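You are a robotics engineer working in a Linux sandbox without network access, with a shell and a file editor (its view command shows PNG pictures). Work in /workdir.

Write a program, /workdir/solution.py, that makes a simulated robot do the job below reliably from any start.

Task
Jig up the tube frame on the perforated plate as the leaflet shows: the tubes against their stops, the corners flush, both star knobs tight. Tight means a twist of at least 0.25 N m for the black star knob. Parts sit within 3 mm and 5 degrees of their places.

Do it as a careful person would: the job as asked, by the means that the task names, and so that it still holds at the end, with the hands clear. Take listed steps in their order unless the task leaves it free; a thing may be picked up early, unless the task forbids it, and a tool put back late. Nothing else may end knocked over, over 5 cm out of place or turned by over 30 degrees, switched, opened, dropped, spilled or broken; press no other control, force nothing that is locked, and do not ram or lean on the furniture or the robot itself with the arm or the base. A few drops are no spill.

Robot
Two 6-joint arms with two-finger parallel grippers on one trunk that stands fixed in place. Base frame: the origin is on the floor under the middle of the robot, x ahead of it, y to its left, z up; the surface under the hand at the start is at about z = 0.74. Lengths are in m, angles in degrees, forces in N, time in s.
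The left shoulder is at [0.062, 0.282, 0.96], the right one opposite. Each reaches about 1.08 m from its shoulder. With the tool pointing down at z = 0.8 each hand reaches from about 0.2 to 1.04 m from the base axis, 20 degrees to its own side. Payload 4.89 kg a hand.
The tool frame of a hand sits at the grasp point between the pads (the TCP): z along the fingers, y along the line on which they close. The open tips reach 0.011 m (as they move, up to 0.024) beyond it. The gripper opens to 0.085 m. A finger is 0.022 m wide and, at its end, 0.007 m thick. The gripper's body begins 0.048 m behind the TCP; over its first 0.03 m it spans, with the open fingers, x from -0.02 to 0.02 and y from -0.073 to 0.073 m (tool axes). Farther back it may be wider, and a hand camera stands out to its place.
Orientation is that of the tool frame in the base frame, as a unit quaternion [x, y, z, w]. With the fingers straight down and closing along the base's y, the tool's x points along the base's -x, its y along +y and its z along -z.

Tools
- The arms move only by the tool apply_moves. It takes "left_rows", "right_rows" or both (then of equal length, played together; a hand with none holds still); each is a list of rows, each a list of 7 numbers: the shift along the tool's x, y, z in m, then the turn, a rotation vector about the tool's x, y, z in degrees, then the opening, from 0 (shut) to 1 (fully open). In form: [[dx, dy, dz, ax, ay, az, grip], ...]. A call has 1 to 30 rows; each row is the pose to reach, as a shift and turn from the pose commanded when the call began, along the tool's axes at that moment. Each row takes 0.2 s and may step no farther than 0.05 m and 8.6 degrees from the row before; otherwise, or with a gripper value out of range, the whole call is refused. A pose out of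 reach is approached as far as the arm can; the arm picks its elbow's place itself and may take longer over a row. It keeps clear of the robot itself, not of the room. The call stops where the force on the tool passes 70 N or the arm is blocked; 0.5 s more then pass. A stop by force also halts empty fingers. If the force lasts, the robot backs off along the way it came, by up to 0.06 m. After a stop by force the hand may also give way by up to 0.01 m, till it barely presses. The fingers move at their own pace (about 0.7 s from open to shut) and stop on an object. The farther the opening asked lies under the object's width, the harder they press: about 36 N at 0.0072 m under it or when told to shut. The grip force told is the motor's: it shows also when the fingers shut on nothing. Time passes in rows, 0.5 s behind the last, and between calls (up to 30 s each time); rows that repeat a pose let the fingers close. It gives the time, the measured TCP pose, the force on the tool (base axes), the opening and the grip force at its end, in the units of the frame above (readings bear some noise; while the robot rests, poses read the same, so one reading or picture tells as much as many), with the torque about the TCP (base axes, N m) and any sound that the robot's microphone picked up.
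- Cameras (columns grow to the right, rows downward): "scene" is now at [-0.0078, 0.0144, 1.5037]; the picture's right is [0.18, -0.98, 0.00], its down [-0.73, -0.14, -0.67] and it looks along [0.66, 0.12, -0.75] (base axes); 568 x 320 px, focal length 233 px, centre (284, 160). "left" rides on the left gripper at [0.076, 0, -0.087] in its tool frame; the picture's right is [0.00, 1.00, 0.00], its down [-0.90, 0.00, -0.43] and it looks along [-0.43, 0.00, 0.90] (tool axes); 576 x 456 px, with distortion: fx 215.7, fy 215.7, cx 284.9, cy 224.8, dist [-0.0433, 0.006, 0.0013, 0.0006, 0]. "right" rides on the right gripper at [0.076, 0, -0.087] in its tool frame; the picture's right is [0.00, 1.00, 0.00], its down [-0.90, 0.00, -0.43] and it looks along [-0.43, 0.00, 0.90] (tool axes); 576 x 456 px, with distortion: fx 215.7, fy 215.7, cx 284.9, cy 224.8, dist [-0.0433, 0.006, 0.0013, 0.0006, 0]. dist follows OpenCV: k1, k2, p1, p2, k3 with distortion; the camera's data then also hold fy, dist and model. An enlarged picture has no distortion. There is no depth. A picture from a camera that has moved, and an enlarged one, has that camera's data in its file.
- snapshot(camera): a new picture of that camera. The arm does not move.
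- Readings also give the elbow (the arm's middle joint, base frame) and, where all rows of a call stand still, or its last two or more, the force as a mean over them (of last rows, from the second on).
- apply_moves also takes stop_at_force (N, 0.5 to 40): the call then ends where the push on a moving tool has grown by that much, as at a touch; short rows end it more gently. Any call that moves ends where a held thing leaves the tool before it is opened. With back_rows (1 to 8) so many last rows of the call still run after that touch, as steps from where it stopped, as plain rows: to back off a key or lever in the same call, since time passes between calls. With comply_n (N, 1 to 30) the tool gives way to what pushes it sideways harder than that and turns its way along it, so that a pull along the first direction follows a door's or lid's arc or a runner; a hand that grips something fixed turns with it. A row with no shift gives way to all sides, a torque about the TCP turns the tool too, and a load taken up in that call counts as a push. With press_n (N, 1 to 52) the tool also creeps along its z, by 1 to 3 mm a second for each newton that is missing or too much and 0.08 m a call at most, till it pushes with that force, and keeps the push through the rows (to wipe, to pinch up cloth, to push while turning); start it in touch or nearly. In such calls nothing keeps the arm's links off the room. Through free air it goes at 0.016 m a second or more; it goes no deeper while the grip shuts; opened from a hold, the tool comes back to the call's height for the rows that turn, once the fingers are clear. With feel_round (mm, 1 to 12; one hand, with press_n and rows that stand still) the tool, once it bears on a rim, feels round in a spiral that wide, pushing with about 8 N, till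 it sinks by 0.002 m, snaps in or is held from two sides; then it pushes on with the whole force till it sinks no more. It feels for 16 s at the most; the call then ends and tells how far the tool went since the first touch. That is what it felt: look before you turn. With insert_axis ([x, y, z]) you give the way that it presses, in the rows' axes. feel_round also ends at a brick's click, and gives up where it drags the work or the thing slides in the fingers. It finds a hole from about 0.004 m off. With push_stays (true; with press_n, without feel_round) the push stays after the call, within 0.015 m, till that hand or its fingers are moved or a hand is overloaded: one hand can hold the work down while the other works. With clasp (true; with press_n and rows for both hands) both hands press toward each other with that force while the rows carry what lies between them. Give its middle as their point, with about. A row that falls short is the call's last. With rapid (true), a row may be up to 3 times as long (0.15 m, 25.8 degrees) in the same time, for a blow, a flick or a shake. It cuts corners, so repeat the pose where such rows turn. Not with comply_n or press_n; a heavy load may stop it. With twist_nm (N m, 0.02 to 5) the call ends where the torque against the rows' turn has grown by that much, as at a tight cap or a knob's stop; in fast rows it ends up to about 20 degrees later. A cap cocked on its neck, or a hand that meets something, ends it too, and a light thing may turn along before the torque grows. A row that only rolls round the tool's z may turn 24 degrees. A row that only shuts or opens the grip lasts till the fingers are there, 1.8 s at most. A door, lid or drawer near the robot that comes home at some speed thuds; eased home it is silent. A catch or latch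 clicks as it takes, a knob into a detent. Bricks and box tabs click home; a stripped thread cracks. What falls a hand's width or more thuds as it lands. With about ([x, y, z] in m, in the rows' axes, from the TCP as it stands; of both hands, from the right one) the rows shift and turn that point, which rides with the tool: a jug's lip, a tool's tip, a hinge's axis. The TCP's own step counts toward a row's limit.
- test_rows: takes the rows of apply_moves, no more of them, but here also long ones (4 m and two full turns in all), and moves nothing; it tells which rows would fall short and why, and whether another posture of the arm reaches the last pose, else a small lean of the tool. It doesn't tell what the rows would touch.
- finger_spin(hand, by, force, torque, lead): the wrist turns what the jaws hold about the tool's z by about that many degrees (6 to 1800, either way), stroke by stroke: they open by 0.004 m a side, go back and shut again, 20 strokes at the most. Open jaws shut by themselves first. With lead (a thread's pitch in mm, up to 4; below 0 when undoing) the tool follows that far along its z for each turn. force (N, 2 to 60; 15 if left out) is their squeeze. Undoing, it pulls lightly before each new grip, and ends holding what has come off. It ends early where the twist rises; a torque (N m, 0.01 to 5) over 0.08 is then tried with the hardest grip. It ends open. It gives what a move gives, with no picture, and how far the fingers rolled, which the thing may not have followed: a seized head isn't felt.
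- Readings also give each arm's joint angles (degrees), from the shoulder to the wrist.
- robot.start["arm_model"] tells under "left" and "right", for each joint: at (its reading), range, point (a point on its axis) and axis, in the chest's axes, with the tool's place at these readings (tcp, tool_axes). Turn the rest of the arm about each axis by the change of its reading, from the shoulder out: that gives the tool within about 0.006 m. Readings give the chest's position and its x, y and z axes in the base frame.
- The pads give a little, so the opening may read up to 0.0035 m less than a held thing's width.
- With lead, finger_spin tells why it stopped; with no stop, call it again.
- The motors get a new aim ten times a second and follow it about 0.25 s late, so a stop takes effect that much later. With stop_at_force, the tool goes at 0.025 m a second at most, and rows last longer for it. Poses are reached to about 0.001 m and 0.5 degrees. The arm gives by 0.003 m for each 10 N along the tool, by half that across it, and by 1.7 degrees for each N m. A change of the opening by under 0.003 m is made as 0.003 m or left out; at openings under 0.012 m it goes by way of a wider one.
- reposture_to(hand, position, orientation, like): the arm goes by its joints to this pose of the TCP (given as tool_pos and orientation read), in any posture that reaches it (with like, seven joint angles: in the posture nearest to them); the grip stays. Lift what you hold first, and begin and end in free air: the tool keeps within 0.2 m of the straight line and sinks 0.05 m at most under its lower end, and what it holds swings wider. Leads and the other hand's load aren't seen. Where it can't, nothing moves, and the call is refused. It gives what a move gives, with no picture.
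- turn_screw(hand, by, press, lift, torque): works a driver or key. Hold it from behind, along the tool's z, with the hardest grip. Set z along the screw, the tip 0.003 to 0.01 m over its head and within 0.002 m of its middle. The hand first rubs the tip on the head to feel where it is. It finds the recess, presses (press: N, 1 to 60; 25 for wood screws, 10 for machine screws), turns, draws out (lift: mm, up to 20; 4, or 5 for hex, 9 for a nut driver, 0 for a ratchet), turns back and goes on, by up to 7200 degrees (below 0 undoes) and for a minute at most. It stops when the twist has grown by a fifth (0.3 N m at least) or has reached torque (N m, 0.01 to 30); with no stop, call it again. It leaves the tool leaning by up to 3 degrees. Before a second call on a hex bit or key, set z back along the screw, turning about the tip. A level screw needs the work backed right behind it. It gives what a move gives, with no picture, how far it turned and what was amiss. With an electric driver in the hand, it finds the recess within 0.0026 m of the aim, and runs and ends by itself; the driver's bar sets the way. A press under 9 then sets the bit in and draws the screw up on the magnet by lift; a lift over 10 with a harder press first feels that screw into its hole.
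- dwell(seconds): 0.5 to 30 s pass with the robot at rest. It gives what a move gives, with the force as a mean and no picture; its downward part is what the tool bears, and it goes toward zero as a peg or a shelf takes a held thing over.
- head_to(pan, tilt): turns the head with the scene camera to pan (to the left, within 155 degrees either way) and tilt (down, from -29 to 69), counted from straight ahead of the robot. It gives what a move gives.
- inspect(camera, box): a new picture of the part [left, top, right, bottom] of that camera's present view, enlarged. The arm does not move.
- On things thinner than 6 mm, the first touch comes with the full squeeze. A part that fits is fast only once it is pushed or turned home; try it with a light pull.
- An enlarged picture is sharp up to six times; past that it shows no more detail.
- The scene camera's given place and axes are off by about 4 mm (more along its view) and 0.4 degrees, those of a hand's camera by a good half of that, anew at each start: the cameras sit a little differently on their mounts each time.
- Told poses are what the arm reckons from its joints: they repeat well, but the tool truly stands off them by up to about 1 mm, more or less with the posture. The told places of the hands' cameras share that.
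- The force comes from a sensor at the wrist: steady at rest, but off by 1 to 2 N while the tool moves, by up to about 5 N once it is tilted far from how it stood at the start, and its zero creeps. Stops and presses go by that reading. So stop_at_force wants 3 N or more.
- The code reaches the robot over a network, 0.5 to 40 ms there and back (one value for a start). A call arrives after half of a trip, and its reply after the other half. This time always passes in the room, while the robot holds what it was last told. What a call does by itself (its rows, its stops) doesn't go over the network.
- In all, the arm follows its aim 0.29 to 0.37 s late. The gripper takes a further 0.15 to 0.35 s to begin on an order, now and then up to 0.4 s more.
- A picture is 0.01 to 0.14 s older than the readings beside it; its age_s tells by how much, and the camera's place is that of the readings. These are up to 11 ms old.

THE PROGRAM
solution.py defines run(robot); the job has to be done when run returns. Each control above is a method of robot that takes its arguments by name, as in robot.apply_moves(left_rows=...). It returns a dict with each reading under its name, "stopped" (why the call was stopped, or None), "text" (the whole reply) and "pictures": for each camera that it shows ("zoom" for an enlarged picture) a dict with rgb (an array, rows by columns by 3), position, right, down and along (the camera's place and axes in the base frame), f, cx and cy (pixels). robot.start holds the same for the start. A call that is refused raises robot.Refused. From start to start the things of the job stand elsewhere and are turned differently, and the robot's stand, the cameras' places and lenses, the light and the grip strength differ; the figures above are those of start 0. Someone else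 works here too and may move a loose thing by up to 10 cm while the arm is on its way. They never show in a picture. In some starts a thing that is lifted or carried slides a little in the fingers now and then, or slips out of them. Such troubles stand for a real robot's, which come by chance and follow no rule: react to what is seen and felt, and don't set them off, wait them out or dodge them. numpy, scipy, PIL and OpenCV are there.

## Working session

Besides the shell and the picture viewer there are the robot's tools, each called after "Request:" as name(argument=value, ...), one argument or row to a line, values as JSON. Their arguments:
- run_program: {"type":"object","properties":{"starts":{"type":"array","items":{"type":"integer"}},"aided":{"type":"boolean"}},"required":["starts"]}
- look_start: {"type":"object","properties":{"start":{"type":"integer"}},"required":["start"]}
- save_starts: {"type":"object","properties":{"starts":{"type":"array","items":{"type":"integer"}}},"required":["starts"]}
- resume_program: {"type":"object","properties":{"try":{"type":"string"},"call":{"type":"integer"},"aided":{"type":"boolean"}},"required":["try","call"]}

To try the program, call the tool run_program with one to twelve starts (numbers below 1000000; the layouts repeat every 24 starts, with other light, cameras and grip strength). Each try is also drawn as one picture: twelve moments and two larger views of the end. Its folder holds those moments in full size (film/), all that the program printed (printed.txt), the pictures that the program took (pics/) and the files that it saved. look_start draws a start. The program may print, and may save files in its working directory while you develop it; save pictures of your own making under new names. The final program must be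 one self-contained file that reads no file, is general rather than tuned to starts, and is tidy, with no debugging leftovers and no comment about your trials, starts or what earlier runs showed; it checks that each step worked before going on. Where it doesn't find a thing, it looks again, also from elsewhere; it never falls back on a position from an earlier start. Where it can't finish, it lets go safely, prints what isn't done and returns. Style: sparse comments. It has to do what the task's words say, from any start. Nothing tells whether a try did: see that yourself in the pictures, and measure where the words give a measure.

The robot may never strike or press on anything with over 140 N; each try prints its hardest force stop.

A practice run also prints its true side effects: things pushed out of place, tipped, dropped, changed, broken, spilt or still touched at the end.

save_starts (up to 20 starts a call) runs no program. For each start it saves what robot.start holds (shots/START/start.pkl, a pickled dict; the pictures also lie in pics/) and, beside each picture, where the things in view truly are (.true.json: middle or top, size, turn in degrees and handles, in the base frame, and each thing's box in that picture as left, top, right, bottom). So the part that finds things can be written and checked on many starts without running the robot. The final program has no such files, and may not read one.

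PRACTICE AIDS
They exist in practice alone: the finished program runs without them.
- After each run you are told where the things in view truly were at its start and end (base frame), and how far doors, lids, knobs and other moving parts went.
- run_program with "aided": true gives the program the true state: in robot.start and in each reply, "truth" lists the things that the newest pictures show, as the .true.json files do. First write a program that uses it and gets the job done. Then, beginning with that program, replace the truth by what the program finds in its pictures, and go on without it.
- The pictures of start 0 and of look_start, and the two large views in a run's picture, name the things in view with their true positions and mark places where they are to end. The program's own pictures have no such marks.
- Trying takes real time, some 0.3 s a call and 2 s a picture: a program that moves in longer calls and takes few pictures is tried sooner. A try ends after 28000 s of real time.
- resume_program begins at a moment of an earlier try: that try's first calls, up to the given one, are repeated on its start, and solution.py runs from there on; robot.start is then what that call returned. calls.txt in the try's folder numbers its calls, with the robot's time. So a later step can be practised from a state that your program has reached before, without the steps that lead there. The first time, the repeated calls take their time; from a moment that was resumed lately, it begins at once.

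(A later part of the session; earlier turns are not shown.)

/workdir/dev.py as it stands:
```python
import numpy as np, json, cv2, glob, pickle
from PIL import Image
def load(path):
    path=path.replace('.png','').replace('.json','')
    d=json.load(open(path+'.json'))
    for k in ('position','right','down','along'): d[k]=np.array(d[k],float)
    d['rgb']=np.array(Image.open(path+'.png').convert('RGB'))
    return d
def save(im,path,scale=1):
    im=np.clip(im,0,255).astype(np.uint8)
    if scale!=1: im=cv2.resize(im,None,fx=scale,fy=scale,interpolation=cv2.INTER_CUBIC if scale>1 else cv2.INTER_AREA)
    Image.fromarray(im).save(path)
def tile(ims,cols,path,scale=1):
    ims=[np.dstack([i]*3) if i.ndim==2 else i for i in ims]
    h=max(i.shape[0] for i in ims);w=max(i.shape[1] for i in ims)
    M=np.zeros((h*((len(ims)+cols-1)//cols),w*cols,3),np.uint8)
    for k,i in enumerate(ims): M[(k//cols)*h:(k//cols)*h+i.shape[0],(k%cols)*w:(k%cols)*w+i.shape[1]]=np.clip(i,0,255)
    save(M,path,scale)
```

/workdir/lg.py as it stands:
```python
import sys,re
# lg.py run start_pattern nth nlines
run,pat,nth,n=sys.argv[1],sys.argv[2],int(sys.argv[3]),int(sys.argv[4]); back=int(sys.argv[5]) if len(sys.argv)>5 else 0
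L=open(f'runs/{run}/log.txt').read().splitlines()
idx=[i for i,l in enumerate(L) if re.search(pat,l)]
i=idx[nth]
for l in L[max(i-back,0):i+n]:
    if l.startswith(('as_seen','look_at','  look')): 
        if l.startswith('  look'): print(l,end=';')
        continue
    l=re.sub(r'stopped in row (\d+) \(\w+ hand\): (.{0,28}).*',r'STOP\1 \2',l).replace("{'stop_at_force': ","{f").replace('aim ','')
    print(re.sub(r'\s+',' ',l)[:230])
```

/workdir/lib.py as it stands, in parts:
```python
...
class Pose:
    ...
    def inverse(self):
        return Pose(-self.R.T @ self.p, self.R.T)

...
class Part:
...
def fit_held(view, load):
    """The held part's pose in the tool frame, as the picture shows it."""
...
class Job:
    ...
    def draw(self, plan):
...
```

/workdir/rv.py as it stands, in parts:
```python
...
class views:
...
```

Request:
run_program(
  starts=[78,79,80,81,82,83],
  aided=true,
)

```text
start 78: the program ran to its end; ended at 1377 s after 703 calls; force stops 0; side effects: none; picture: runs/027_start78/film.png
truly, at the start (base frame, m): silver stop middle [0.58, 0.398, 0.76], turned -130.0 degrees; silver stop middle [0.62, 0.33, 0.766], turned -90.0 degrees; silver stop middle [0.67, 0.38, 0.766], turned -90.0 degrees; silver stop middle [0.662, 0.289, 0.76], turned -39.0 degrees; silver stop middle [0.775, 0.424, 0.76], turned 53.0 degrees; silver stop middle [0.72, 0.33, 0.766], turned -90.0 degrees; brass locating pin middle [0.592, 0.017, 0.764], turned -44.0 degrees; brass locating pin middle [0.795, 0.295, 0.764], turned 54.0 degrees; long square tube middle [0.769, -0.102, 0.752], turned 8.0 degrees; short square tube middle [0.644, -0.25, 0.752], turned 1.0 degrees; orange clamp bar middle [0.657, 0.473, 0.746], turned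 88.0 degrees; thrust ring middle [0.773, 0.539, 0.744], turned -31.0 degrees; long square tube middle [0.789, -0.187, 0.752], turned -7.0 degrees; short square tube middle [0.875, -0.266, 0.752], turned 12.0 degrees; orange clamp bar middle [0.66, 0.613, 0.746], turned -163.0 degrees; thrust ring middle [0.874, 0.538, 0.744], turned 92.0 degrees
truly, at the end (base frame, m): silver stop middle [0.845, 0.2, 0.784], turned -127.0 degrees; silver stop middle [0.645, 0.2, 0.784], turned -98.0 degrees; silver stop middle [0.745, 0.25, 0.784], turned -138.0 degrees; silver stop middle [0.845, 0.0, 0.784], turned 40.0 degrees; silver stop middle [0.745, -0.05, 0.784], turned -58.0 degrees; silver stop middle [0.645, 0.0, 0.784], turned -119.0 degrees; brass locating pin middle [0.795, 0.1, 0.788], turned -21.0 degrees; brass locating pin middle [0.695, 0.1, 0.788], turned -52.0 degrees; long square tube middle [0.67, 0.101, 0.794], turned 90.0 degrees; short square tube middle [0.745, 0.225, 0.794], turned 0.0 degrees; orange clamp bar middle [0.745, 0.199, 0.813], turned 89.0 degrees; thrust ring middle [0.745, 0.2, 0.823], turned -62.0 degrees; long square tube middle [0.82, 0.099, 0.794], turned -90.0 degrees; short square tube middle [0.745, -0.026, 0.794], turned 1.0 degrees; orange clamp bar middle [0.745, -0.001, 0.813], turned 90.0 degrees; thrust ring middle [0.746, 0.0, 0.823], turned 55.0 degrees
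the pin won't go in; looking again
STUDY pin g0.72 at [ 83 239  24] -> pin t0 m1.29 | true t0 err [0 0 0]
DROPPED long tube at [ -26 -210   97]; looking again
STUDY long tube g0.76 at [  24 -200   12] -> long tube t0 m1.61 | true t0 err [0 1 0]
DROPPED short tube at [  99 -374  123]; looking again
STUDY short tube g0.74 at [ 123 -367   12] -> short tube t0 m1.70 | true t0 err [0 2 0]
DROPPED cross plate at [ -58 -431  116]; looking again
STUDY cross plate g0.74 at [ -59 -430    5] -> cross plate t0 m1.70
DROPPED bar at [-85 512 118]; looking again
STUDY bar g0.86 at [-83 513   6] -> bar t0 m1.51 | true t0 err [1 1 0]
The frame is jigged up and both knobs are tight.

start 79: the program ran to its end; ended at 1032 s after 592 calls; force stops 0; side effects: none; picture: runs/027_start79/film.png
truly, at the start (base frame, m): silver stop middle [0.473, 0.228, 0.76], turned -94.0 degrees; silver stop middle [0.475, 0.049, 0.76], turned 8.0 degrees; silver stop middle [0.57, 0.28, 0.766], turned -90.0 degrees; silver stop middle [0.57, 0.23, 0.766], turned -90.0 degrees; silver stop middle [0.62, 0.28, 0.766], turned -90.0 degrees; silver stop middle [0.62, 0.23, 0.766], turned -90.0 degrees; brass locating pin middle [0.5, 0.174, 0.764], turned 160.0 degrees; brass locating pin middle [0.488, -0.082, 0.764], turned 83.0 degrees; long square tube middle [0.677, -0.205, 0.752], turned 10.0 degrees; short square tube middle [0.524, -0.443, 0.752], turned 57.0 degrees; orange clamp bar middle [0.557, 0.387, 0.746], turned -91.0 degrees; thrust ring middle [0.848, 0.498, 0.744], turned -107.0 degrees; long square tube middle [0.623, -0.29, 0.752], turned -8.0 degrees; short square tube middle [0.902, -0.294, 0.752], turned -115.0 degrees; orange clamp bar middle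 [0.576, 0.527, 0.746], turned 17.0 degrees; thrust ring middle [0.868, 0.31, 0.744], turned 17.0 degrees
truly, at the end (base frame, m): silver stop middle [0.645, -0.15, 0.784], turned -63.0 degrees; silver stop middle [0.545, 0.1, 0.784], turned 9.0 degrees; silver stop middle [0.745, -0.1, 0.784], turned -113.0 degrees; silver stop middle [0.545, -0.1, 0.784], turned -113.0 degrees; silver stop middle [0.745, 0.1, 0.784], turned -99.0 degrees; silver stop middle [0.645, 0.15, 0.784], turned -81.0 degrees; brass locating pin middle [0.695, 0.0, 0.788], turned 151.0 degrees; brass locating pin middle [0.595, 0.0, 0.788], turned 91.0 degrees; long square tube middle [0.57, 0.0, 0.794], turned 90.0 degrees; short square tube middle [0.645, -0.125, 0.794], turned 1.0 degrees; orange clamp bar middle [0.645, 0.1, 0.813], turned -90.0 degrees; thrust ring middle [0.645, -0.1, 0.823], turned -142.0 degrees; long square tube middle [0.72, 0.0, 0.794], turned 90.0 degrees; short square tube middle [0.645, 0.125, 0.794], turned -180.0 degrees; orange clamp bar middle [0.646, -0.1, 0.813], turned -90.0 degrees; thrust ring middle [0.646, 0.1, 0.823], turned -13.0 degrees
DROPPED cross plate at [  32 -352  146]; looking again
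STUDY cross plate g0.75 at [  38 -332    5] -> cross plate t0 m1.58
DROPPED ring at [203 497 113]; looking again
STUDY ring g0.66 at [202 495   4] -> ring t0 m1.03 | true t0 err [ 1 -2  0]
DROPPED knob at [ 73 344 166]; looking again
STUDY knob g0.62 at [ 86 322  22] -> knob t90 m1.05
The frame is jigged up and both knobs are tight.

start 80: the program ran to its end; ended at 565 s after 329 calls; force stops 0; side effects: none; picture: runs/027_start80/film.png
truly, at the start (base frame, m): silver stop middle [0.67, 0.28, 0.766], turned -90.0 degrees; silver stop middle [0.619, 0.098, 0.752], turned -63.0 degrees; silver stop middle [0.72, 0.28, 0.766], turned -90.0 degrees; silver stop middle [0.72, 0.23, 0.766], turned -90.0 degrees; silver stop middle [0.77, 0.28, 0.766], turned -90.0 degrees; silver stop middle [0.77, 0.23, 0.766], turned -90.0 degrees; brass locating pin middle [0.927, 0.41, 0.764], turned 131.0 degrees; brass locating pin middle [0.854, 0.225, 0.764], turned -162.0 degrees; long square tube middle [0.763, -0.207, 0.752], turned 12.0 degrees; short square tube middle [0.717, -0.384, 0.752], turned -14.0 degrees; orange clamp bar middle [0.792, 0.366, 0.746], turned -90.0 degrees; thrust ring middle [0.674, 0.516, 0.744], turned -17.0 degrees; long square tube middle [0.884, -0.298, 0.752], turned -1.0 degrees; short square tube middle [0.95, -0.363, 0.752], turned 18.0 degrees; orange clamp bar middle [0.748, 0.432, 0.746], turned -91.0 degrees; thrust ring middle [0.978, 0.511, 0.744], turned -57.0 degrees
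truly, at the end (base frame, m): silver stop middle [0.895, 0.1, 0.784], turned -98.0 degrees; silver stop middle [0.895, -0.1, 0.784], turned -118.0 degrees; silver stop middle [0.795, -0.15, 0.784], turned -150.0 degrees; silver stop middle [0.695, 0.1, 0.784], turned -77.0 degrees; silver stop middle [0.795, 0.15, 0.784], turned -127.0 degrees; silver stop middle [0.695, -0.1, 0.784], turned -123.0 degrees; brass locating pin middle [0.845, 0.0, 0.788], turned 109.0 degrees; brass locating pin middle [0.745, 0.0, 0.788], turned -177.0 degrees; long square tube middle [0.72, 0.0, 0.794], turned 90.0 degrees; short square tube middle [0.717, -0.384, 0.752], turned -14.0 degrees; orange clamp bar middle [0.792, 0.366, 0.746], turned -90.0 degrees; thrust ring middle [0.674, 0.516, 0.744], turned -17.0 degrees; long square tube middle [0.87, 0.0, 0.794], turned 90.0 degrees; short square tube middle [0.941, -0.365, 0.752], turned 19.0 degrees; orange clamp bar middle [0.748, 0.432, 0.746], turned -91.0 degrees; thrust ring middle [0.978, 0.511, 0.744], turned -57.0 degrees
DROPPED short tube at [ 125 -374  152]; looking again
STUDY short tube g0.70 at [ 146 -364   12] -> short tube t0 m1.71 | true t0 err [-1  1  0]
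the hand fell short; looking again
the hand fell short; looking again
the hand fell short; looking again
the hand fell short; looking again
the hand fell short; looking again
the hand fell short; looking again
Stopped: a short tube could not be put in place
Not done: short tube at A3, short tube at G3, cross plate at D3, bar at B3, bar at F3, ring at B3, ring at F3, knob at B3, knob at F3

start 81: the program ran to its end; ended at 1515 s after 849 calls; force stops 0; side effects: none; picture: runs/027_start81/film.png
truly, at the start (base frame, m): silver stop middle [0.513, 0.296, 0.76], turned 105.0 degrees; silver stop middle [0.57, 0.28, 0.766], turned -90.0 degrees; silver stop middle [0.62, 0.33, 0.766], turned -90.0 degrees; silver stop middle [0.624, 0.238, 0.76], turned -155.0 degrees; silver stop middle [0.67, 0.33, 0.766], turned -90.0 degrees; silver stop middle [0.67, 0.28, 0.766], turned -90.0 degrees; brass locating pin middle [0.733, 0.432, 0.764], turned -127.0 degrees; brass locating pin middle [0.609, 0.535, 0.764], turned -168.0 degrees; long square tube middle [0.701, -0.151, 0.752], turned 8.0 degrees; short square tube middle [0.68, -0.328, 0.752], turned 3.0 degrees; orange clamp bar middle [0.874, 0.566, 0.746], turned 146.0 degrees; thrust ring middle [0.834, 0.451, 0.744], turned -88.0 degrees; long square tube middle [0.762, -0.23, 0.752], turned 1.0 degrees; short square tube middle [0.854, -0.314, 0.752], turned -47.0 degrees; orange clamp bar middle [0.606, 0.432, 0.746], turned 78.0 degrees; thrust ring middle [0.672, 0.569, 0.744], turned 81.0 degrees
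truly, at the end (base frame, m): silver stop middle [0.795, 0.15, 0.784], turned 15.0 degrees; silver stop middle [0.595, 0.15, 0.784], turned -98.0 degrees; silver stop middle [0.695, -0.1, 0.784], turned -135.0 degrees; silver stop middle [0.795, -0.05, 0.784], turned -87.0 degrees; silver stop middle [0.695, 0.2, 0.784], turned -124.0 degrees; silver stop middle [0.595, -0.05, 0.784], turned -122.0 degrees; brass locating pin middle [0.645, 0.05, 0.788], turned -157.0 degrees; brass locating pin middle [0.745, 0.05, 0.788], turned 155.0 degrees; long square tube middle [0.62, 0.051, 0.794], turned 90.0 degrees; short square tube middle [0.695, 0.175, 0.794], turned -1.0 degrees; orange clamp bar middle [0.695, -0.05, 0.813], turned 90.0 degrees; thrust ring middle [0.695, 0.15, 0.823], turned -117.0 degrees; long square tube middle [0.77, 0.052, 0.794], turned 90.0 degrees; short square tube middle [0.694, -0.075, 0.794], turned 0.0 degrees; orange clamp bar middle [0.696, 0.15, 0.813], turned 90.0 degrees; thrust ring middle [0.695, -0.05, 0.823], turned 42.0 degrees
stopped in row 4 (left hand): the held thing left the tool; the commanded pose is now the measured one; looking again
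STUDY stop g0.69 at [-185  210   12] -> stop t90 m1.24 | true t90 err [ 0  0 -1]
DROPPED short tube at [ -42 -177  153]; looking again
STUDY short tube g0.77 at [ -22 -288   12] -> short tube t0 m1.74 | true t180 err [0 0 0]
DROPPED short tube at [ 138 -341  147]; looking again
STUDY short tube g0.75 at [ 155 -358   12] -> short tube t0 m1.64 | true t0 err [-1  1  0]
DROPPED cross plate at [  39 -475  117]; looking again
STUDY cross plate g0.74 at [  38 -475    5] -> cross plate t0 m1.64
stopped in row 4 (right hand): the held thing left the tool; the commanded pose is now the measured one; looking again
STUDY cross plate g0.75 at [  35 -421    5] -> cross plate t0 m1.69
DROPPED bar at [-88 383 118]; looking again
STUDY bar g0.77 at [-88 383   6] -> bar t0 m1.68 | true t0 err [-1  1  0]
DROPPED bar at [179 517 144]; looking again
STUDY bar g0.77 at [182 517   6] -> bar t0 m1.86 | true t0 err [-1  1  0]
DROPPED ring at [-21 519 113]; looking again
STUDY ring g0.70 at [-13 518   4] -> ring t0 m1.22 | true t0 err [0 1 0]
The frame is jigged up and both knobs are tight.

start 82: the program ran to its end; ended at 1587 s after 866 calls; force stops 0; side effects: jig ring on the floor; picture: runs/027_start82/film.png
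truly, at the start (base frame, m): silver stop middle [0.509, 0.287, 0.752], turned -87.0 degrees; silver stop middle [0.57, 0.23, 0.766], turned -90.0 degrees; silver stop middle [0.62, 0.28, 0.766], turned -90.0 degrees; silver stop middle [0.62, 0.23, 0.766], turned -90.0 degrees; silver stop middle [0.67, 0.28, 0.766], turned -90.0 degrees; silver stop middle [0.704, 0.194, 0.76], turned 165.0 degrees; brass locating pin middle [0.538, 0.428, 0.764], turned -178.0 degrees; brass locating pin middle [0.529, -0.042, 0.764], turned -127.0 degrees; long square tube middle [0.703, -0.217, 0.752], turned -2.0 degrees; short square tube middle [0.655, -0.369, 0.752], turned -8.0 degrees; orange clamp bar middle [0.63, 0.355, 0.746], turned -91.0 degrees; thrust ring middle [0.656, 0.428, 0.744], turned -154.0 degrees; long square tube middle [0.713, -0.295, 0.752], turned -2.0 degrees; short square tube middle [0.927, -0.389, 0.752], turned 173.0 degrees; orange clamp bar middle [0.769, 0.537, 0.746], turned -140.0 degrees; thrust ring middle [0.782, 0.336, 0.744], turned -84.0 degrees
truly, at the end (base frame, m): silver stop middle [0.795, -0.1, 0.784], turned 11.0 degrees; silver stop middle [0.595, 0.1, 0.784], turned -97.0 degrees; silver stop middle [0.795, 0.1, 0.784], turned -101.0 degrees; silver stop middle [0.695, 0.15, 0.784], turned -80.0 degrees; silver stop middle [0.695, -0.15, 0.784], turned -136.0 degrees; silver stop middle [0.595, -0.1, 0.784], turned 100.0 degrees; brass locating pin middle [0.745, 0.0, 0.788], turned 152.0 degrees; brass locating pin middle [0.645, 0.0, 0.788], turned -112.0 degrees; long square tube middle [0.771, 0.0, 0.794], turned 90.0 degrees; short square tube middle [0.695, 0.125, 0.794], turned 0.0 degrees; orange clamp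 bar middle [0.655, 0.21, 0.77], turned -89.0 degrees; thrust ring middle [0.656, 0.428, 0.744], turned -154.0 degrees; long square tube middle [0.62, 0.0, 0.794], turned 90.0 degrees; short square tube middle [0.695, -0.125, 0.794], turned -180.0 degrees; orange clamp bar middle [0.696, 0.1, 0.813], turned -90.0 degrees; thrust ring middle [1.049, 0.784, 0.004], turned -179.0 degrees
DROPPED long tube at [  39 -218  122]; looking again
STUDY long tube g0.80 at [   9 -218   12] -> long tube t0 m1.60 | true t0 err [0 0 0]
DROPPED long tube at [ -15 -294  155]; looking again
STUDY long tube g0.79 at [  16 -296   12] -> long tube t0 m1.75 | true t0 err [0 0 0]
DROPPED cross plate at [ -25 -455  146]; looking again
STUDY cross plate g0.75 at [ -26 -455    5] -> cross plate t0 m1.79
something is in the way of the bar; looking again
STUDY bar g0.76 at [-105  387    6] -> bar t0 m1.79 | true t0 err [0 0 0]
DROPPED bar at [-46 228 149]; looking again
STUDY bar g0.68 at [-40 210  30] -> bar t0 m1.79 | true t0 err [0 0 0]
no bar is within reach; looking again
no bar is within reach; looking again
SKIP bar
DROPPED ring at [ 65 277 141]; looking again
STUDY ring g0.56 at [ 60 269   4] -> ring t0 m1.20 | true t0 err [0 0 0]
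the bar is not in its place; looking again
STUDY bar g0.68 at [-40 210  30] -> bar t0 m1.75 | true t0 err [0 0 0]
no bar is within reach; looking again
SKIP bar
stopped in row 5 (left hand): the held thing left the tool; the commanded pose is now the measured one; looking again
STUDY ring g0.28 at [-22 148  70] -> None
STUDY ring g0.22 at [  50 -110   93] -> None
the bar is not in its place; looking again
STUDY bar g0.68 at [-40 210  30] -> bar t0 m1.79 | true t0 err [0 0 0]
STUDY ring g0.28 at [-24 148  70] -> None
STUDY ring g0.26 at [ 32 134  93] -> None
no bar is within reach; looking again
STUDY ring g0.29 at [-22 136  93] -> None
STUDY ring g0.22 at [-80 136  93] -> None
SKIP bar
Stopped: a ring could not be put in place
Not done: ring at B3, ring at F3, knob at B3, knob at F3

start 83: the program ran to its end; ended at 879 s after 396 calls; force stops 0; side effects: none; picture: runs/027_start83/film.png
truly, at the start (base frame, m): silver stop middle [0.57, 0.28, 0.766], turned -90.0 degrees; silver stop middle [0.527, 0.241, 0.76], turned -145.0 degrees; silver stop middle [0.62, 0.28, 0.766], turned -90.0 degrees; silver stop middle [0.62, 0.23, 0.766], turned -90.0 degrees; silver stop middle [0.67, 0.28, 0.766], turned -90.0 degrees; silver stop middle [0.67, 0.23, 0.766], turned -90.0 degrees; brass locating pin middle [0.548, 0.075, 0.764], turned -37.0 degrees; brass locating pin middle [0.521, 0.409, 0.764], turned 73.0 degrees; long square tube middle [0.72, -0.202, 0.752], turned 8.0 degrees; short square tube middle [0.593, -0.364, 0.752], turned 3.0 degrees; orange clamp bar middle [0.641, 0.355, 0.746], turned -93.0 degrees; thrust ring middle [0.989, 0.241, 0.744], turned 180.0 degrees; long square tube middle [0.653, -0.293, 0.752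], turned -3.0 degrees; short square tube middle [0.833, -0.411, 0.752], turned 118.0 degrees; orange clamp bar middle [0.641, 0.444, 0.746], turned -90.0 degrees; thrust ring middle [0.576, 0.547, 0.744], turned 125.0 degrees
truly, at the end (base frame, m): silver stop middle [0.795, -0.1, 0.784], turned -101.0 degrees; silver stop middle [0.695, -0.15, 0.784], turned 169.0 degrees; silver stop middle [0.795, 0.1, 0.784], turned -102.0 degrees; silver stop middle [0.595, 0.1, 0.784], turned -90.0 degrees; silver stop middle [0.695, 0.15, 0.784], turned -135.0 degrees; silver stop middle [0.595, -0.1, 0.784], turned -105.0 degrees; brass locating pin middle [0.645, 0.0, 0.788], turned -44.0 degrees; brass locating pin middle [0.745, 0.0, 0.788], turned 43.0 degrees; long square tube middle [0.72, -0.202, 0.752], turned 8.0 degrees; short square tube middle [0.593, -0.364, 0.752], turned 3.0 degrees; orange clamp bar middle [0.641, 0.355, 0.746], turned -93.0 degrees; thrust ring middle [0.989, 0.241, 0.744], turned 180.0 degrees; long square tube middle [0.767, -0.026, 0.798], turned 90.0 degrees; short square tube middle [0.833, -0.411, 0.752], turned 118.0 degrees; orange clamp bar middle [0.641, 0.444, 0.746], turned -90.0 degrees; thrust ring middle [0.576, 0.547, 0.744], turned 125.0 degrees
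DROPPED long tube at [ 62 -54 153]; looking again
STUDY long tube g0.48 at [ 71 -25  59] -> long tube t45 m1.47 | true t46 err [-1  1  1]
the long tube was missed; looking again
STUDY long tube g0.48 at [ 71 -26  59] -> long tube t47 m1.46 | true t45 err [0 1 1]
the long tube was missed; looking again
STUDY long tube g0.44 at [ 71 -26  59] -> long tube t49 m1.44 | true t42 err [0 0 1]
the long tube was missed; looking again
STUDY long tube g0.45 at [ 71 -26  59] -> long tube t49 m1.46 | true t42 err [0 0 1]
the long tube was missed; looking again
STUDY long tube g0.43 at [ 71 -26  59] -> long tube t51 m1.43 | true t39 err [-1  0  1]
the long tube was missed; looking again
STUDY long tube g0.44 at [ 72 -25  60] -> long tube t53 m1.41 | true t39 err [0 1 2]
the long tube was missed; looking again
Stopped: a long tube could not be put in place
Not done: long tube at B5-F5, long tube at B1-F1, short tube at A3, short tube at G3, cross plate at D3, bar at B3, bar at F3, ring at B3, ring at F3, knob at B3, knob at F3
```

```bash
cd /workdir; python lg.py 027_start80 "fell short" 0 30 40
```

```text
 t402.6 r n7 [ 0.7942 -0.4798 1.0501] [0.1 0.3] w85.3 F[ 1.2 0.9 -0.1] T[-0.15 0.15 0. ] 
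  look #54; t405.9 r n12 [ 0.4197 -0.6178 1.0519] [-0.2 0. ] w85.3 F[0.5 0.4 0. ] T[-0.05 0.07 -0.01] 
 t410.8 l n19 [0.7941 0.0197 1.0499] [ 0.2 -0. ] w85.3 F[ 0. -0.4 -0.6] T[0.05 0.01 0.01] 
 t412.1 l n3 [0.7945 0.0199 1.0498] [-0.2 -0. ] w85.3 F[ 0.1 -0.3 -0.7] T[ 0.03 0. -0.02] 
  look #55; t414.4 l n7 [0.7948 0.2405 1.0492] [-0.3 0. ] w85.3 F[ 0.6 -0.8 -0.1] T[0.12 0.06 0. ] 
 t415.7 l n3 [0.7948 0.2402 1.0502] [ 0.2 -0. ] w85.3 F[ 0.3 -1.1 -0.8] T[0.14 0.03 0. ] 
  look #56; t417.7 l n6 [0.9314 0.2734 1.0498] [ 0.2 10.6] w85.3 F[-0.2 -0.6 -0.7] T[ 0.06 -0.07 0.01] 
  look #57; t420.3 l n8 [0.9424 0.4757 1.0493] [0.2 9.1] w85.3 F[ 0. -0.4 -0.3] T[ 0.03 -0.02 0.01] 
  look #58; t422.6 l n7 [0.7947 0.4807 1.0507] [-0.2 0.1] w85.3 F[ 0.9 -0.7 -0.4] T[0.1 0.11 0. ] 
  look #59;search 10x#50
study 1x<short tube [ 0.9405 -0.364 0.7525] b18.4 t0 m0.70>
 t431.7 l n12 [0.4206 0.6207 1.0509] [-0.2 -0.1] w85.3 F[ 0. 0. -0.5] T[ 0. -0.01 -0.01] 
 t436.1 r n17 [ 0.9345 -0.2508 0.9666] [-0.1 4.2] w85.3 F[0.6 0.1 0.7] T[-0.03 0.1 0. ] 
  look #60; t438.2 r n6 [ 0.9692 -0.3682 0.9703] [-0.1 9.1] w85.3 F[0.4 0.9 0. ] T[-0.15 0.05 -0.02] 
  look #61; t440.3 r n6 [ 0.947 -0.4828 0.9702] [0.3 3. ] w85.3 F[ 0.5 0.6 -0.2] T[-0.1 0.06 -0.01] 
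  look #62; t442.3 r n6 [ 0.8805 -0.3639 0.9703] [-0.2 0. ] w85.3 F[0.6 0.4 0.3] T[-0.04 0.06 -0.04] 
  look #63; -> study <short tube [ 0.9401 -0.3642 0.7525] b19.4 t0 m1.71>
STUDY short tube g0.70 at [ 146 -364 12] -> short tube t0 m1.71 | true t0 err [-1 1 0]
 missing {} plate <[0.7945 0. 0.782 ] [0. 0. 0.2]>
 <cross plate [ 0.8174 -0.5418 0.745 ] b-78.1 t0 m0.86>
 <bar [0.7498 0.4322 0.746 ] b-1.4 t0 m0.64>
 <bar [0.7933 0.3666 0.746 ] b0.1 t0 m0.60>
 <short tube [ 0.7165 -0.3839 0.7525] b-13.5 t0 m0.75>
 <knob [0.9291 0.2051 0.753 ] b0.0 t0 m0.59>
 <knob [0.9823 0.2873 0.753 ] b0.0 t0 m0.56>
 <ring [0.9789 0.5116 0.7445] b0.0 t0 m0.49>
 <ring [0.6751 0.5167 0.7445] b0.0 t0 m0.41>
 <short tube [ 0.9401 -0.3642 0.7525] b19.4 t0 m1.71>
check <long tube [0.8695 0.0003 0.7945] b90.2 t0 m0.00> [ 0.8695 0.0003 0.7945 17.4453 0. ]
 t450.7 r n12 [ 0.8671 -0.0215 0.9324] [16.6 0.5] w85.3 F[0.4 0.1 0.2] T[-0.02 0.04 -0.01] 
 ! check Surprise('the hand fell short')
look_again -0.025
empty_hand
 t451.6 r n2 [ 0.8661 -0.0227 0.9409] [16.6 0.5] w85.3 F[ 0.6 0.2 -0.1] T[-0.05 0.07 -0.04] 
 t452.9 r n2 [ 0.865 -0.0219 0.9495] [16.6 1.1] w85.3 F[0.7 0.2 0.2] T[-0.03 0.09 -0.01] 
 t454.9 r n6 [ 0.8755 -0.0349 1.0503] [-0.1 11.5] w85.3 F[0.6 0.6 0. ] T[-0.1 0.08 -0.02] 
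  look #64; t457.4 r n8 [ 0.77 -0.2156 1.0497] [0.1 0. ] w85.3 F[0.7 0.5 0.6] T[-0.08 0.1 0. ] 
  look #65; t459.6 r n7 [ 0.9191 -0.2491 1.0505] [0.1 9.1] w85.3 F[0.7 0.3 0.2] T[-0.06 0.1 -0.01] 
  look #66; t462.1 r n8 [ 0.9287 -0.4522 1.0506] [-0.1 7.6] w85.3 F[1.2 0.4 0.1] T[-0.08 0.17 0.01] 
  look #67; t464.4 r n7 [ 0.7693 -0.4551 1.0501] [-0.1 -0.1] w85.3 F[ 0.6 0.6 -0.1] T[-0.08 0.07 -0.01] 
  look #68; t467.7 r n12 [ 0.42 -0.6204 1.0505] [0. 0.] w85.3 F[ 1. 0.9 -0.1] T[-0.13 0.12 -0.03] 
 t472.5 l n19 [ 0.7704 -0.0042 1.0488] [ 0.3 -0.3] w85.3 F[ 0.2 0. -0.3] T[-0.01 0.04 0. ] 
  look #69; t474.9 l n8 [0.7702 0.2146 1.0505] [-0.2 0.2] w85.3 F[ 0.1 -0.5 -0.5] T[0.06 0. 0. ] 
  look #70; t477.1 l n7 [0.9189 0.25 1.0491] [0.1 9.1] w85.3 F[ 0. -0.1 -0.4] T[0. 0. 0.01] 
  look #71; t479.7 l n8 [0.93 0.4526 1.0504] [0. 7.5] w85.3 F[ 0.3 -0.2 -0.1] T[0.02 0.02 0.01] 
  look #72; t481.9 l n7 [0.769 0.4554 1.0498] [0. 0.] w85.3 F[ 0.4 0.3 -1.1] T[-0.04 0.05 0. ] 
  look #73;search 10x#64
 missing {} plate <[0.7945 0. 0.782 ] [0. 0. 0.2]>
 <cross plate [ 0.8174 -0.5418 0.745 ] b-78.1 t0 m0.86>
 <bar [0.7498 0.4322 0.746 ] b-1.4 t0 m0.64>
```

```bash
cd /workdir; python lg.py 027_start78 "won't go in" 0 12 62
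```

```text
 -> insert True
 t221.2 l n1 [0.8444 0.0001 0.8128] [-14.4 1.2] w34.8 F[-0.5 0.1 0.3] T[-0.01 -0.08 0.02] 
check <stop [0.8449 0.0018 0.784 ] b0.0 t0 m0.00> [ 0.8444 0.0001 0.8128 -14.3635 1.1514]
 t222.3 l n2 [0.8444 0. 0.8387] [-14.4 1.2] w34.8 F[-0.6 -0.1 0.1] T[ 0.01 -0.07 0. ] 
 t223.8 l n4 [ 0.8446 -0.0002 0.8732] [-14.4 1. ] w34.8 F[-0.3 0.2 -0.1] T[-0.04 -0.04 0. ] 
  look #33; -> as_seen <stop [0.845 0.0002 0.784 ] b0.0 t0 m0.00>
 confirmed <stop [0.8451 0.0002 0.784 ] b0.0 t0 m0.62> d [ 0.13 -0. 0. ]
step_toward <pin [0.6943 0.1009 0.788 ] b0.0 t0 m0.00>
take [left <pin [0.5914 0.0189 0.764 ] b0.0 t0 m0.42> pick[ 0.5914 0.0189 0.7915 -29.668 0. ] place[ 0.6943 0.1009 0.8155 -14.668 0. ] open0.022 c0.0]
 t224.9 l n1 [ 0.8443 -0. 0.8794] [-14.2 1. ] w34.8 F[-0.5 0.1 -0.3] T[-0.02 -0.07 0. ] 
 t227.0 l n7 [0.5917 0.0199 0.88 ] [-29.5 0.2] w21.5 F[-0.1 0.3 0.4] T[-0.03 -0.01 -0.01] 
 t228.5 l n4 [0.5914 0.0184 0.8519] [-29.5 -0.1] w21.5 F[0. 0. 0.7] T[-0.01 0. 0.02] 
  look #34; confirmed <pin [0.5917 0.0174 0.764 ] b0.0 t0 m0.77> d [ 0.25 -1.49 0. ]
 -> look_at [0. 0. 0.]
 t230.2 l n4 [0.5919 0.0177 0.824 ] [-30.1 -0.1] w21.5 F[-0.1 0.1 0.2] T[-0.01 -0.01 0.02] 
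 t233.1 l n11 {f6} [0.5922 0.0168 0.7913] [-29.5 -0.1] w21.5 F[-0.6 0.1 0.4] T[-0.02 -0.08 0.02] 
 t234.4 l n1 [0.5923 0.0168 0.7914] [-29.5 0.2] w11.9 F[0. 0.2 0.7] T[-0.07 -0.07 0.03] 
 -> take [left <pin [0.5917 0.0174 0.764 ] b0.0 t0 m0.42> pick[ 0.5917 0.0174 0.7915 -29.668 0. ] place[ 0.6943 0.1009 0.8155 -14.668 0. ] open0.022 c0.0]
fit_in [ 0.6943 0.1009 0.8155 -14.668 0. ] <pin [0.6943 0.1009 0.788 ] b0.0 t0 m0.00>
 t235.8 l n3 [0.5918 0.0169 0.8461] [-29.5 0.1] w11.9 F[-0.1 0.2 -1. ] T[-0.02 -0.02 -0.01] 
 t237.9 l n7 [0.6945 0.1009 0.845 ] [-14.6 0. ] w11.9 F[-0.2 -0.5 -0.8] T[ 0.05 -0.03 0. ] 
  look #35; held pin d [-5.15 -0.17 10.59] turn [-0. 4.9 0. ]
 -> as_seen <pin [0.6947 0.0999 0.788 ] b0.0 t0 m0.00>
 t239.5 l n4 [0.6851 0.1019 0.8455] [-14.6 5.3] w11.9 F[ 0.1 0. -0.2] T[0.01 0.02 0.01] 
insert [ 0.6853 0.102 0.8254 -14.668 5.0508]
 t241.6 l n9 {f8} [0.6854 0.1019 0.8334] [-14.6 4.7] w11.9 F[-0.2 -0.1 1. ] T[ 0. -0.08 0.01] STOP8 the force on the tool change
 t258.9 l n3 {'press_n': 10, 'feel_round': 4, 'insert_axis': [0.0827920438191988, 0.0014781079018768347, 0.9965657492996989]} [0.6855 0.102 0.8329] [-15.2 5. ] w11.9 F[0.5 0.7 6.5] T[ 0.04 -0.12 -0.02] 
 ["left joints allow a turn about the tool's z of: [170.0, -170.0]", 'the left tool went since the first touch: [0.0003, 0.0002, -0.0005]']
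 t260.0 l n4 {f8} [0.6855 0.1019 0.8329] [-15.1 5.1] w11.9 F[-0.1 -0.4 1.1] T[ 0.03 -0.1 0.02] STOP3 the force on the tool change
 -> insert False
 t261.1 l n2 [0.6847 0.1018 0.8552] [-14.6 4.6] w11.9 F[-0.4 -0.2 -1. ] T[ 0.04 -0.06 -0.01] 
 t262.4 l n3 [0.6852 0.1023 0.8553] [-14.6 5.2] w11.9 F[-0.2 0.1 -0.9] T[-0.01 -0.02 -0.02] 
  look #36; held pin d [ 0.73 0.16 -0.07] turn [-0. -0. -0.]
 -> as_seen <pin [0.695 0.1 0.788] b0.0 t0 m0.00>
 t264.0 l n3 [0.6867 0.1014 0.8554] [-15.1 5. ] w11.9 F[-0.4 -0.2 -0.7] T[ 0.03 -0.05 0. ] 
insert [ 0.6863 0.1018 0.8254 -14.668 5.0509]
 t266.5 l n11 {f8} [0.6865 0.1023 0.8327] [-14.6 5. ] w11.9 F[0.1 0. 0.8] T[-0.02 -0.03 0.01] STOP10 the force on the tool change
 t283.8 l n3 {'press_n': 10, 'feel_round': 4, 'insert_axis': [0.08648873494626452, -0.001011914999140072, 0.9962523148055565]} [0.6865 0.1022 0.8327] [-15.1 5.4] w11.9 F[ 0.5 -0.5 7.7] T[-0.06 -0.1 -0.03] 
 ["left joints allow a turn about the tool's z of: [170.0, -170.0]", 'the left tool went since the first touch: [0.0, -0.0002, 0.0]']
 t285.0 l n4 {f8} [0.6866 0.1023 0.8327] [-14.7 5.3] w11.9 F[-0.8 -0.1 1.4] T[ 0.03 -0.03 -0.01] STOP3 the force on the tool change
 -> insert False
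 t286.1 l n2 [0.6853 0.1026 0.8551] [-14.7 5.3] w11.9 F[-0.1 -0.5 -1.7] T[ 0.07 -0.03 -0.02] 
 t287.4 l n3 [0.6866 0.1017 0.856 ] [-14.7 4.6] w11.6 F[-0.6 -0.2 -0.9] T[ 0.04 -0.08 -0.02] 
  look #37; held pin d [ 0.28 0.04 -0.02] turn [-0. 0. -0.]
 -> as_seen <pin [0.695 0.0999 0.788 ] b0.0 t0 m0.00>
 t288.8 l n3 [0.6865 0.1018 0.8558] [-14.3 5.3] w11.6 F[-0.7 0.1 -1. ] T[-0.02 -0.1 -0.02] 
insert [ 0.6865 0.1016 0.8254 -14.668 5.0509]
 t291.4 l n11 {f8} [0.6869 0.1019 0.8329] [-14.7 5.3] w11.6 F[-0.6 -0.1 0.9] T[ 0.02 -0.07 0.01] STOP10 the force on the tool change
 t308.7 l n3 {'press_n': 10, 'feel_round': 4, 'insert_axis': [0.09265083443515354, 0.0001159284721326953, 0.995698653930525]} [0.6864 0.1014 0.8329] [-15.3 5.2] w11.6 F[1.2 0.6 6. ] T[ 0.03 -0.03 -0.03] 
 ["left joints allow a turn about the tool's z of: [170.0, -170.0]", 'the left tool went since the first touch: [-0.0005, -0.0005, 0.0]']
 t309.8 l n4 {f8} [0.6862 0.1013 0.833 ] [-15. 5.4] w11.6 F[-0.1 -0.4 1.1] T[ 0.05 -0.02 0. ] STOP3 the force on the tool change
 -> insert False
 ! fit_in Surprise("the pin won't go in")
 ! step_toward Surprise("the pin won't go in")
look_again 0
empty_hand
 t311.3 l n4 [0.6852 0.1013 0.833 ] [-15.1 5. ] w11.6 F[-0.2 0.2 0.1] T[ 0.04 -0.04 0. ] 
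set_down [0.8343 0.3412 0.7915 7.832 0. ] <pin [0.8343 0.3412 0.764 ] b0.0 t0 m0.00>
 t312.9 l n4 [0.6852 0.101 0.9184] [-15.1 4.8] w11.6 F[-0.1 0. -0.9] T[ 0. -0.03 -0.02] 
 t315.6 l n10 [0.833 0.3421 0.9194] [8. 0.1] w11.6 F[-0.2 -0.4 -0.5] T[ 0.04 -0.06 0. ] 
 t317.5 l n6 [0.8346 0.3413 0.8145] [8. 0.1] w11.6 F[-0.3 -0.1 -0.2] T[ 0.01 -0.04 0.02] 
  look #38; held pin d [-0.34 -0.12 0. ] turn [0. 0. 0.]
 t320.4 l n10 {f5} [0.8261 0.3395 0.7917] [7.9 4.9] w11.6 F[-0.4 0.2 -0.5] T[-0.03 -0.07 0.01] 
```

```bash
cd /workdir; cat rv.py; cat t_held.py; python rv.py 027_start78 35 36
```

```text
"""views of a run"""
import pickle,sys
from lib import *
from dev import *
from ds import overlay
POSES=("told","camera","tool")
class views:
    def __init__(self,run):
        self.D=pickle.load(open(f'runs/{run}/views.pkl','rb'))
        self.F=sorted(glob.glob(f'runs/{run}/pics/*_zoom.png'),key=lambda f:int(f.split('/')[-1].split('_')[0]))
        self.wood={k:View(load(f'runs/{run}/pics/000_{k}')).wood for k in ('left','right')}
    def __len__(self): return len(self.D)
    def __getitem__(self,i):
        if isinstance(i,slice): return [self[k] for k in range(*i.indices(len(self)))]
        d=self.D[i]
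        if d.get('light'):
            R=d['told'][1]
            pic=dict(rgb=np.array(Image.open(self.F[i]).convert('RGB')),position=d['told'][0],right=R[:,0],down=R[:,1],along=R[:,2],f=d['f'],cx=d['centre'][0],cy=d['centre'][1])
            v=View(pic,d['mount'] and Pose(*d['mount']),Pose(*d['tool']),d['opening'],self.wood[d['side']]); v.n=i
        else:
            v=View.__new__(View)
            for k,x in d['state'].items(): setattr(v,k,Pose(*x) if k in POSES and x is not None else x)
            v.rgb=v.rgb.astype(np.float32); v.free=v.free.astype(np.float32)
            v.frame=np.zeros_like(v.free); v.frame[2:-2,2:-2]=1
            v.tensors={};v.colours={}
        v.notes=d.get('notes',[]);v.side=d['side'];v.t=d['t'];v.truth=d.get('truth')
        return v
def part(p): return p and Part(p[0],Pose(p[1],p[2]),p[3])
def bench_of(e):
    s=e['bench']; b=Bench(Pose(*s['plate'])); b.rack=part(s['rack']); b.leaflet=part(s['leaflet']); b.bare=s['bare']; b.corners=s.get('corners',(b.plate.p[:2]+[-.2,-.65],b.plate.p[:2]+[.45,.65]))
    b.loose=[part(p) for p in s['loose']]; b.placed=[part(p) for p in s['placed']]; b.misses=list(s['misses']); return b
def events(run): return pickle.load(open(f'runs/{run}/events.pkl','rb'))
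def draw(v,scale=1.0,only=None):
    im=np.ascontiguousarray(np.clip(v.rgb*(0.8+.2*v.free[...,None]),0,255).astype(np.uint8))
    im=cv2.resize(im,None,fx=scale,fy=scale,interpolation=cv2.INTER_CUBIC)
    for n in v.notes:
        if only and n['what'] not in only: continue
        for key,col in (('before',(255,255,0)),('pose',(0,255,0))):
            if n.get(key) is None or (n['what']=='target'): continue
            p=Pose(*n[key]); held=n['what']=='held'
            if held: p=v.tool@p
            _,uv,_,_=v.outline(SHAPES[n['part']],p,held)
            for q in uv: cv2.circle(im,(int(round(q[0]*scale-.5)),int(round(q[1]*scale-.5))),1 if key=='pose' else 0,col,-1)
    cv2.putText(im,f"#{v.n}",(4,16),0,0.6,(255,0,255),2)
    return im
if __name__=="__main__":
    V=views(sys.argv[1]); ids=[int(a) for a in sys.argv[2:]]
    ims=[draw(V[i]) for i in ids]; print([i.shape for i in ims])
    tile(ims,2,'v/a.png')
"""held fits against the height at which the part seated"""
import re,sys,glob
from rv import *
def cases(run):
    L=open(f'runs/{run}/log.txt').read().splitlines(); V=views(run)
    for i,l in enumerate(L):
        m=re.match(r'  look #(\d+)',l)
        if m and i+1<len(L) and L[i+1].startswith('   held'):
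            z=None
            for k in L[i+2:i+30]:
                if k.startswith(('check','step_toward',' !','look_again')) or k.startswith('  look'): break
                a=re.match(r"  t\S+ \w n1  aim \[(.*?)\]\s*\[(.*?)\]",k)
                if a: z=[float(x) for x in (a[1]+' '+a[2]).split()]; break
            yield V,int(m[1]),z
if __name__=="__main__":
  n=0; rows=[]
  for run in sys.argv[1:]:
    for V,i,aim in cases(run):
        d=V.D[i]; note=[x for x in d['notes'] if x['what']=='held'][0]; tg=[x for x in d['notes'] if x['what']=='target']
        v=V[i]; load=Part(note['part'],Pose(*note['before']))
        new=fit_held(v,load); old=Pose(*note['pose']); n+=1
        f=lambda p:((v.tool@p).p-(v.tool@load.pose).p)*1e3
        true=None
        if aim and tg:
            true=(Pose(*tg[0]['pose']).p-(tool_pose(np.array(aim))@load.pose).p)*1e3
        if max(abs(f(new)).max(),abs(f(old)).max())>1.6 or (true is not None and abs(true[2])>1.6):
            print(run,i,note['part'],'old',f(old).round(1),'new',f(new).round(1),turn_of(new.R@load.pose.R.T).round(1),'true',None if true is None else true.round(1))
        if true is not None: rows.append(np.r_[f(old)-true,f(new)-true])
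  print(n,np.sqrt((np.array(rows)**2).mean(0)).round(2))
[(454, 576, 3), (454, 576, 3)]
```

View /workdir/v/a.png

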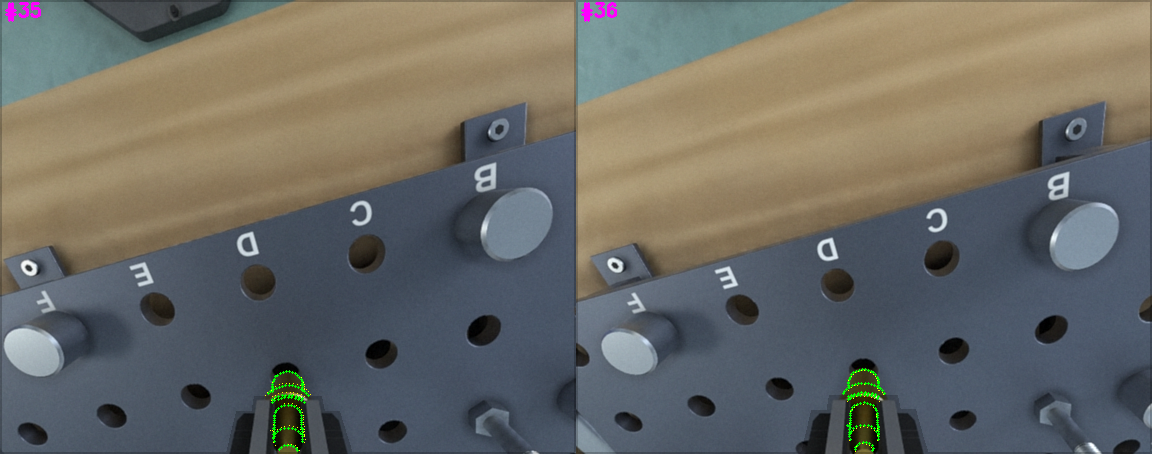

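```bash
cd /workdir; cat > /tmp/a.py <<'E'
from rv import *
V=views('027_start78'); ims=[]
for i in (35,36):
    v=V[i]; raw=cv2.resize(v.rgb.astype(np.uint8),None,fx=5,fy=5,interpolation=cv2.INTER_CUBIC)[350*5:,245*5:330*5]
    ims+= [raw, draw(v,5)[350*5:,245*5:330*5]]
tile(ims,4,'v/a.png')
v=V[35]; n=[x for x in v.notes if x['what']=='held'][0]; load=Part('pin',Pose(*n['before']))
import lib
r=lib.refine
def rr(*a,**k):
    p,g=r(*a,**k); print((v.tool.inverse()@p).p*1e3-load.pose.p*1e3,g); return p,g
lib.refine=rr; lib.fit_held(v,load)
E
cp /tmp/a.py t_a.py; python t_a.py
```

```text
[-1.46604899e-01  2.40520152e-01  7.44023818e-05] 0.2553191489361702
[-5.14727345 -0.16885414 10.5896844 ] 0.5652173913043478
```

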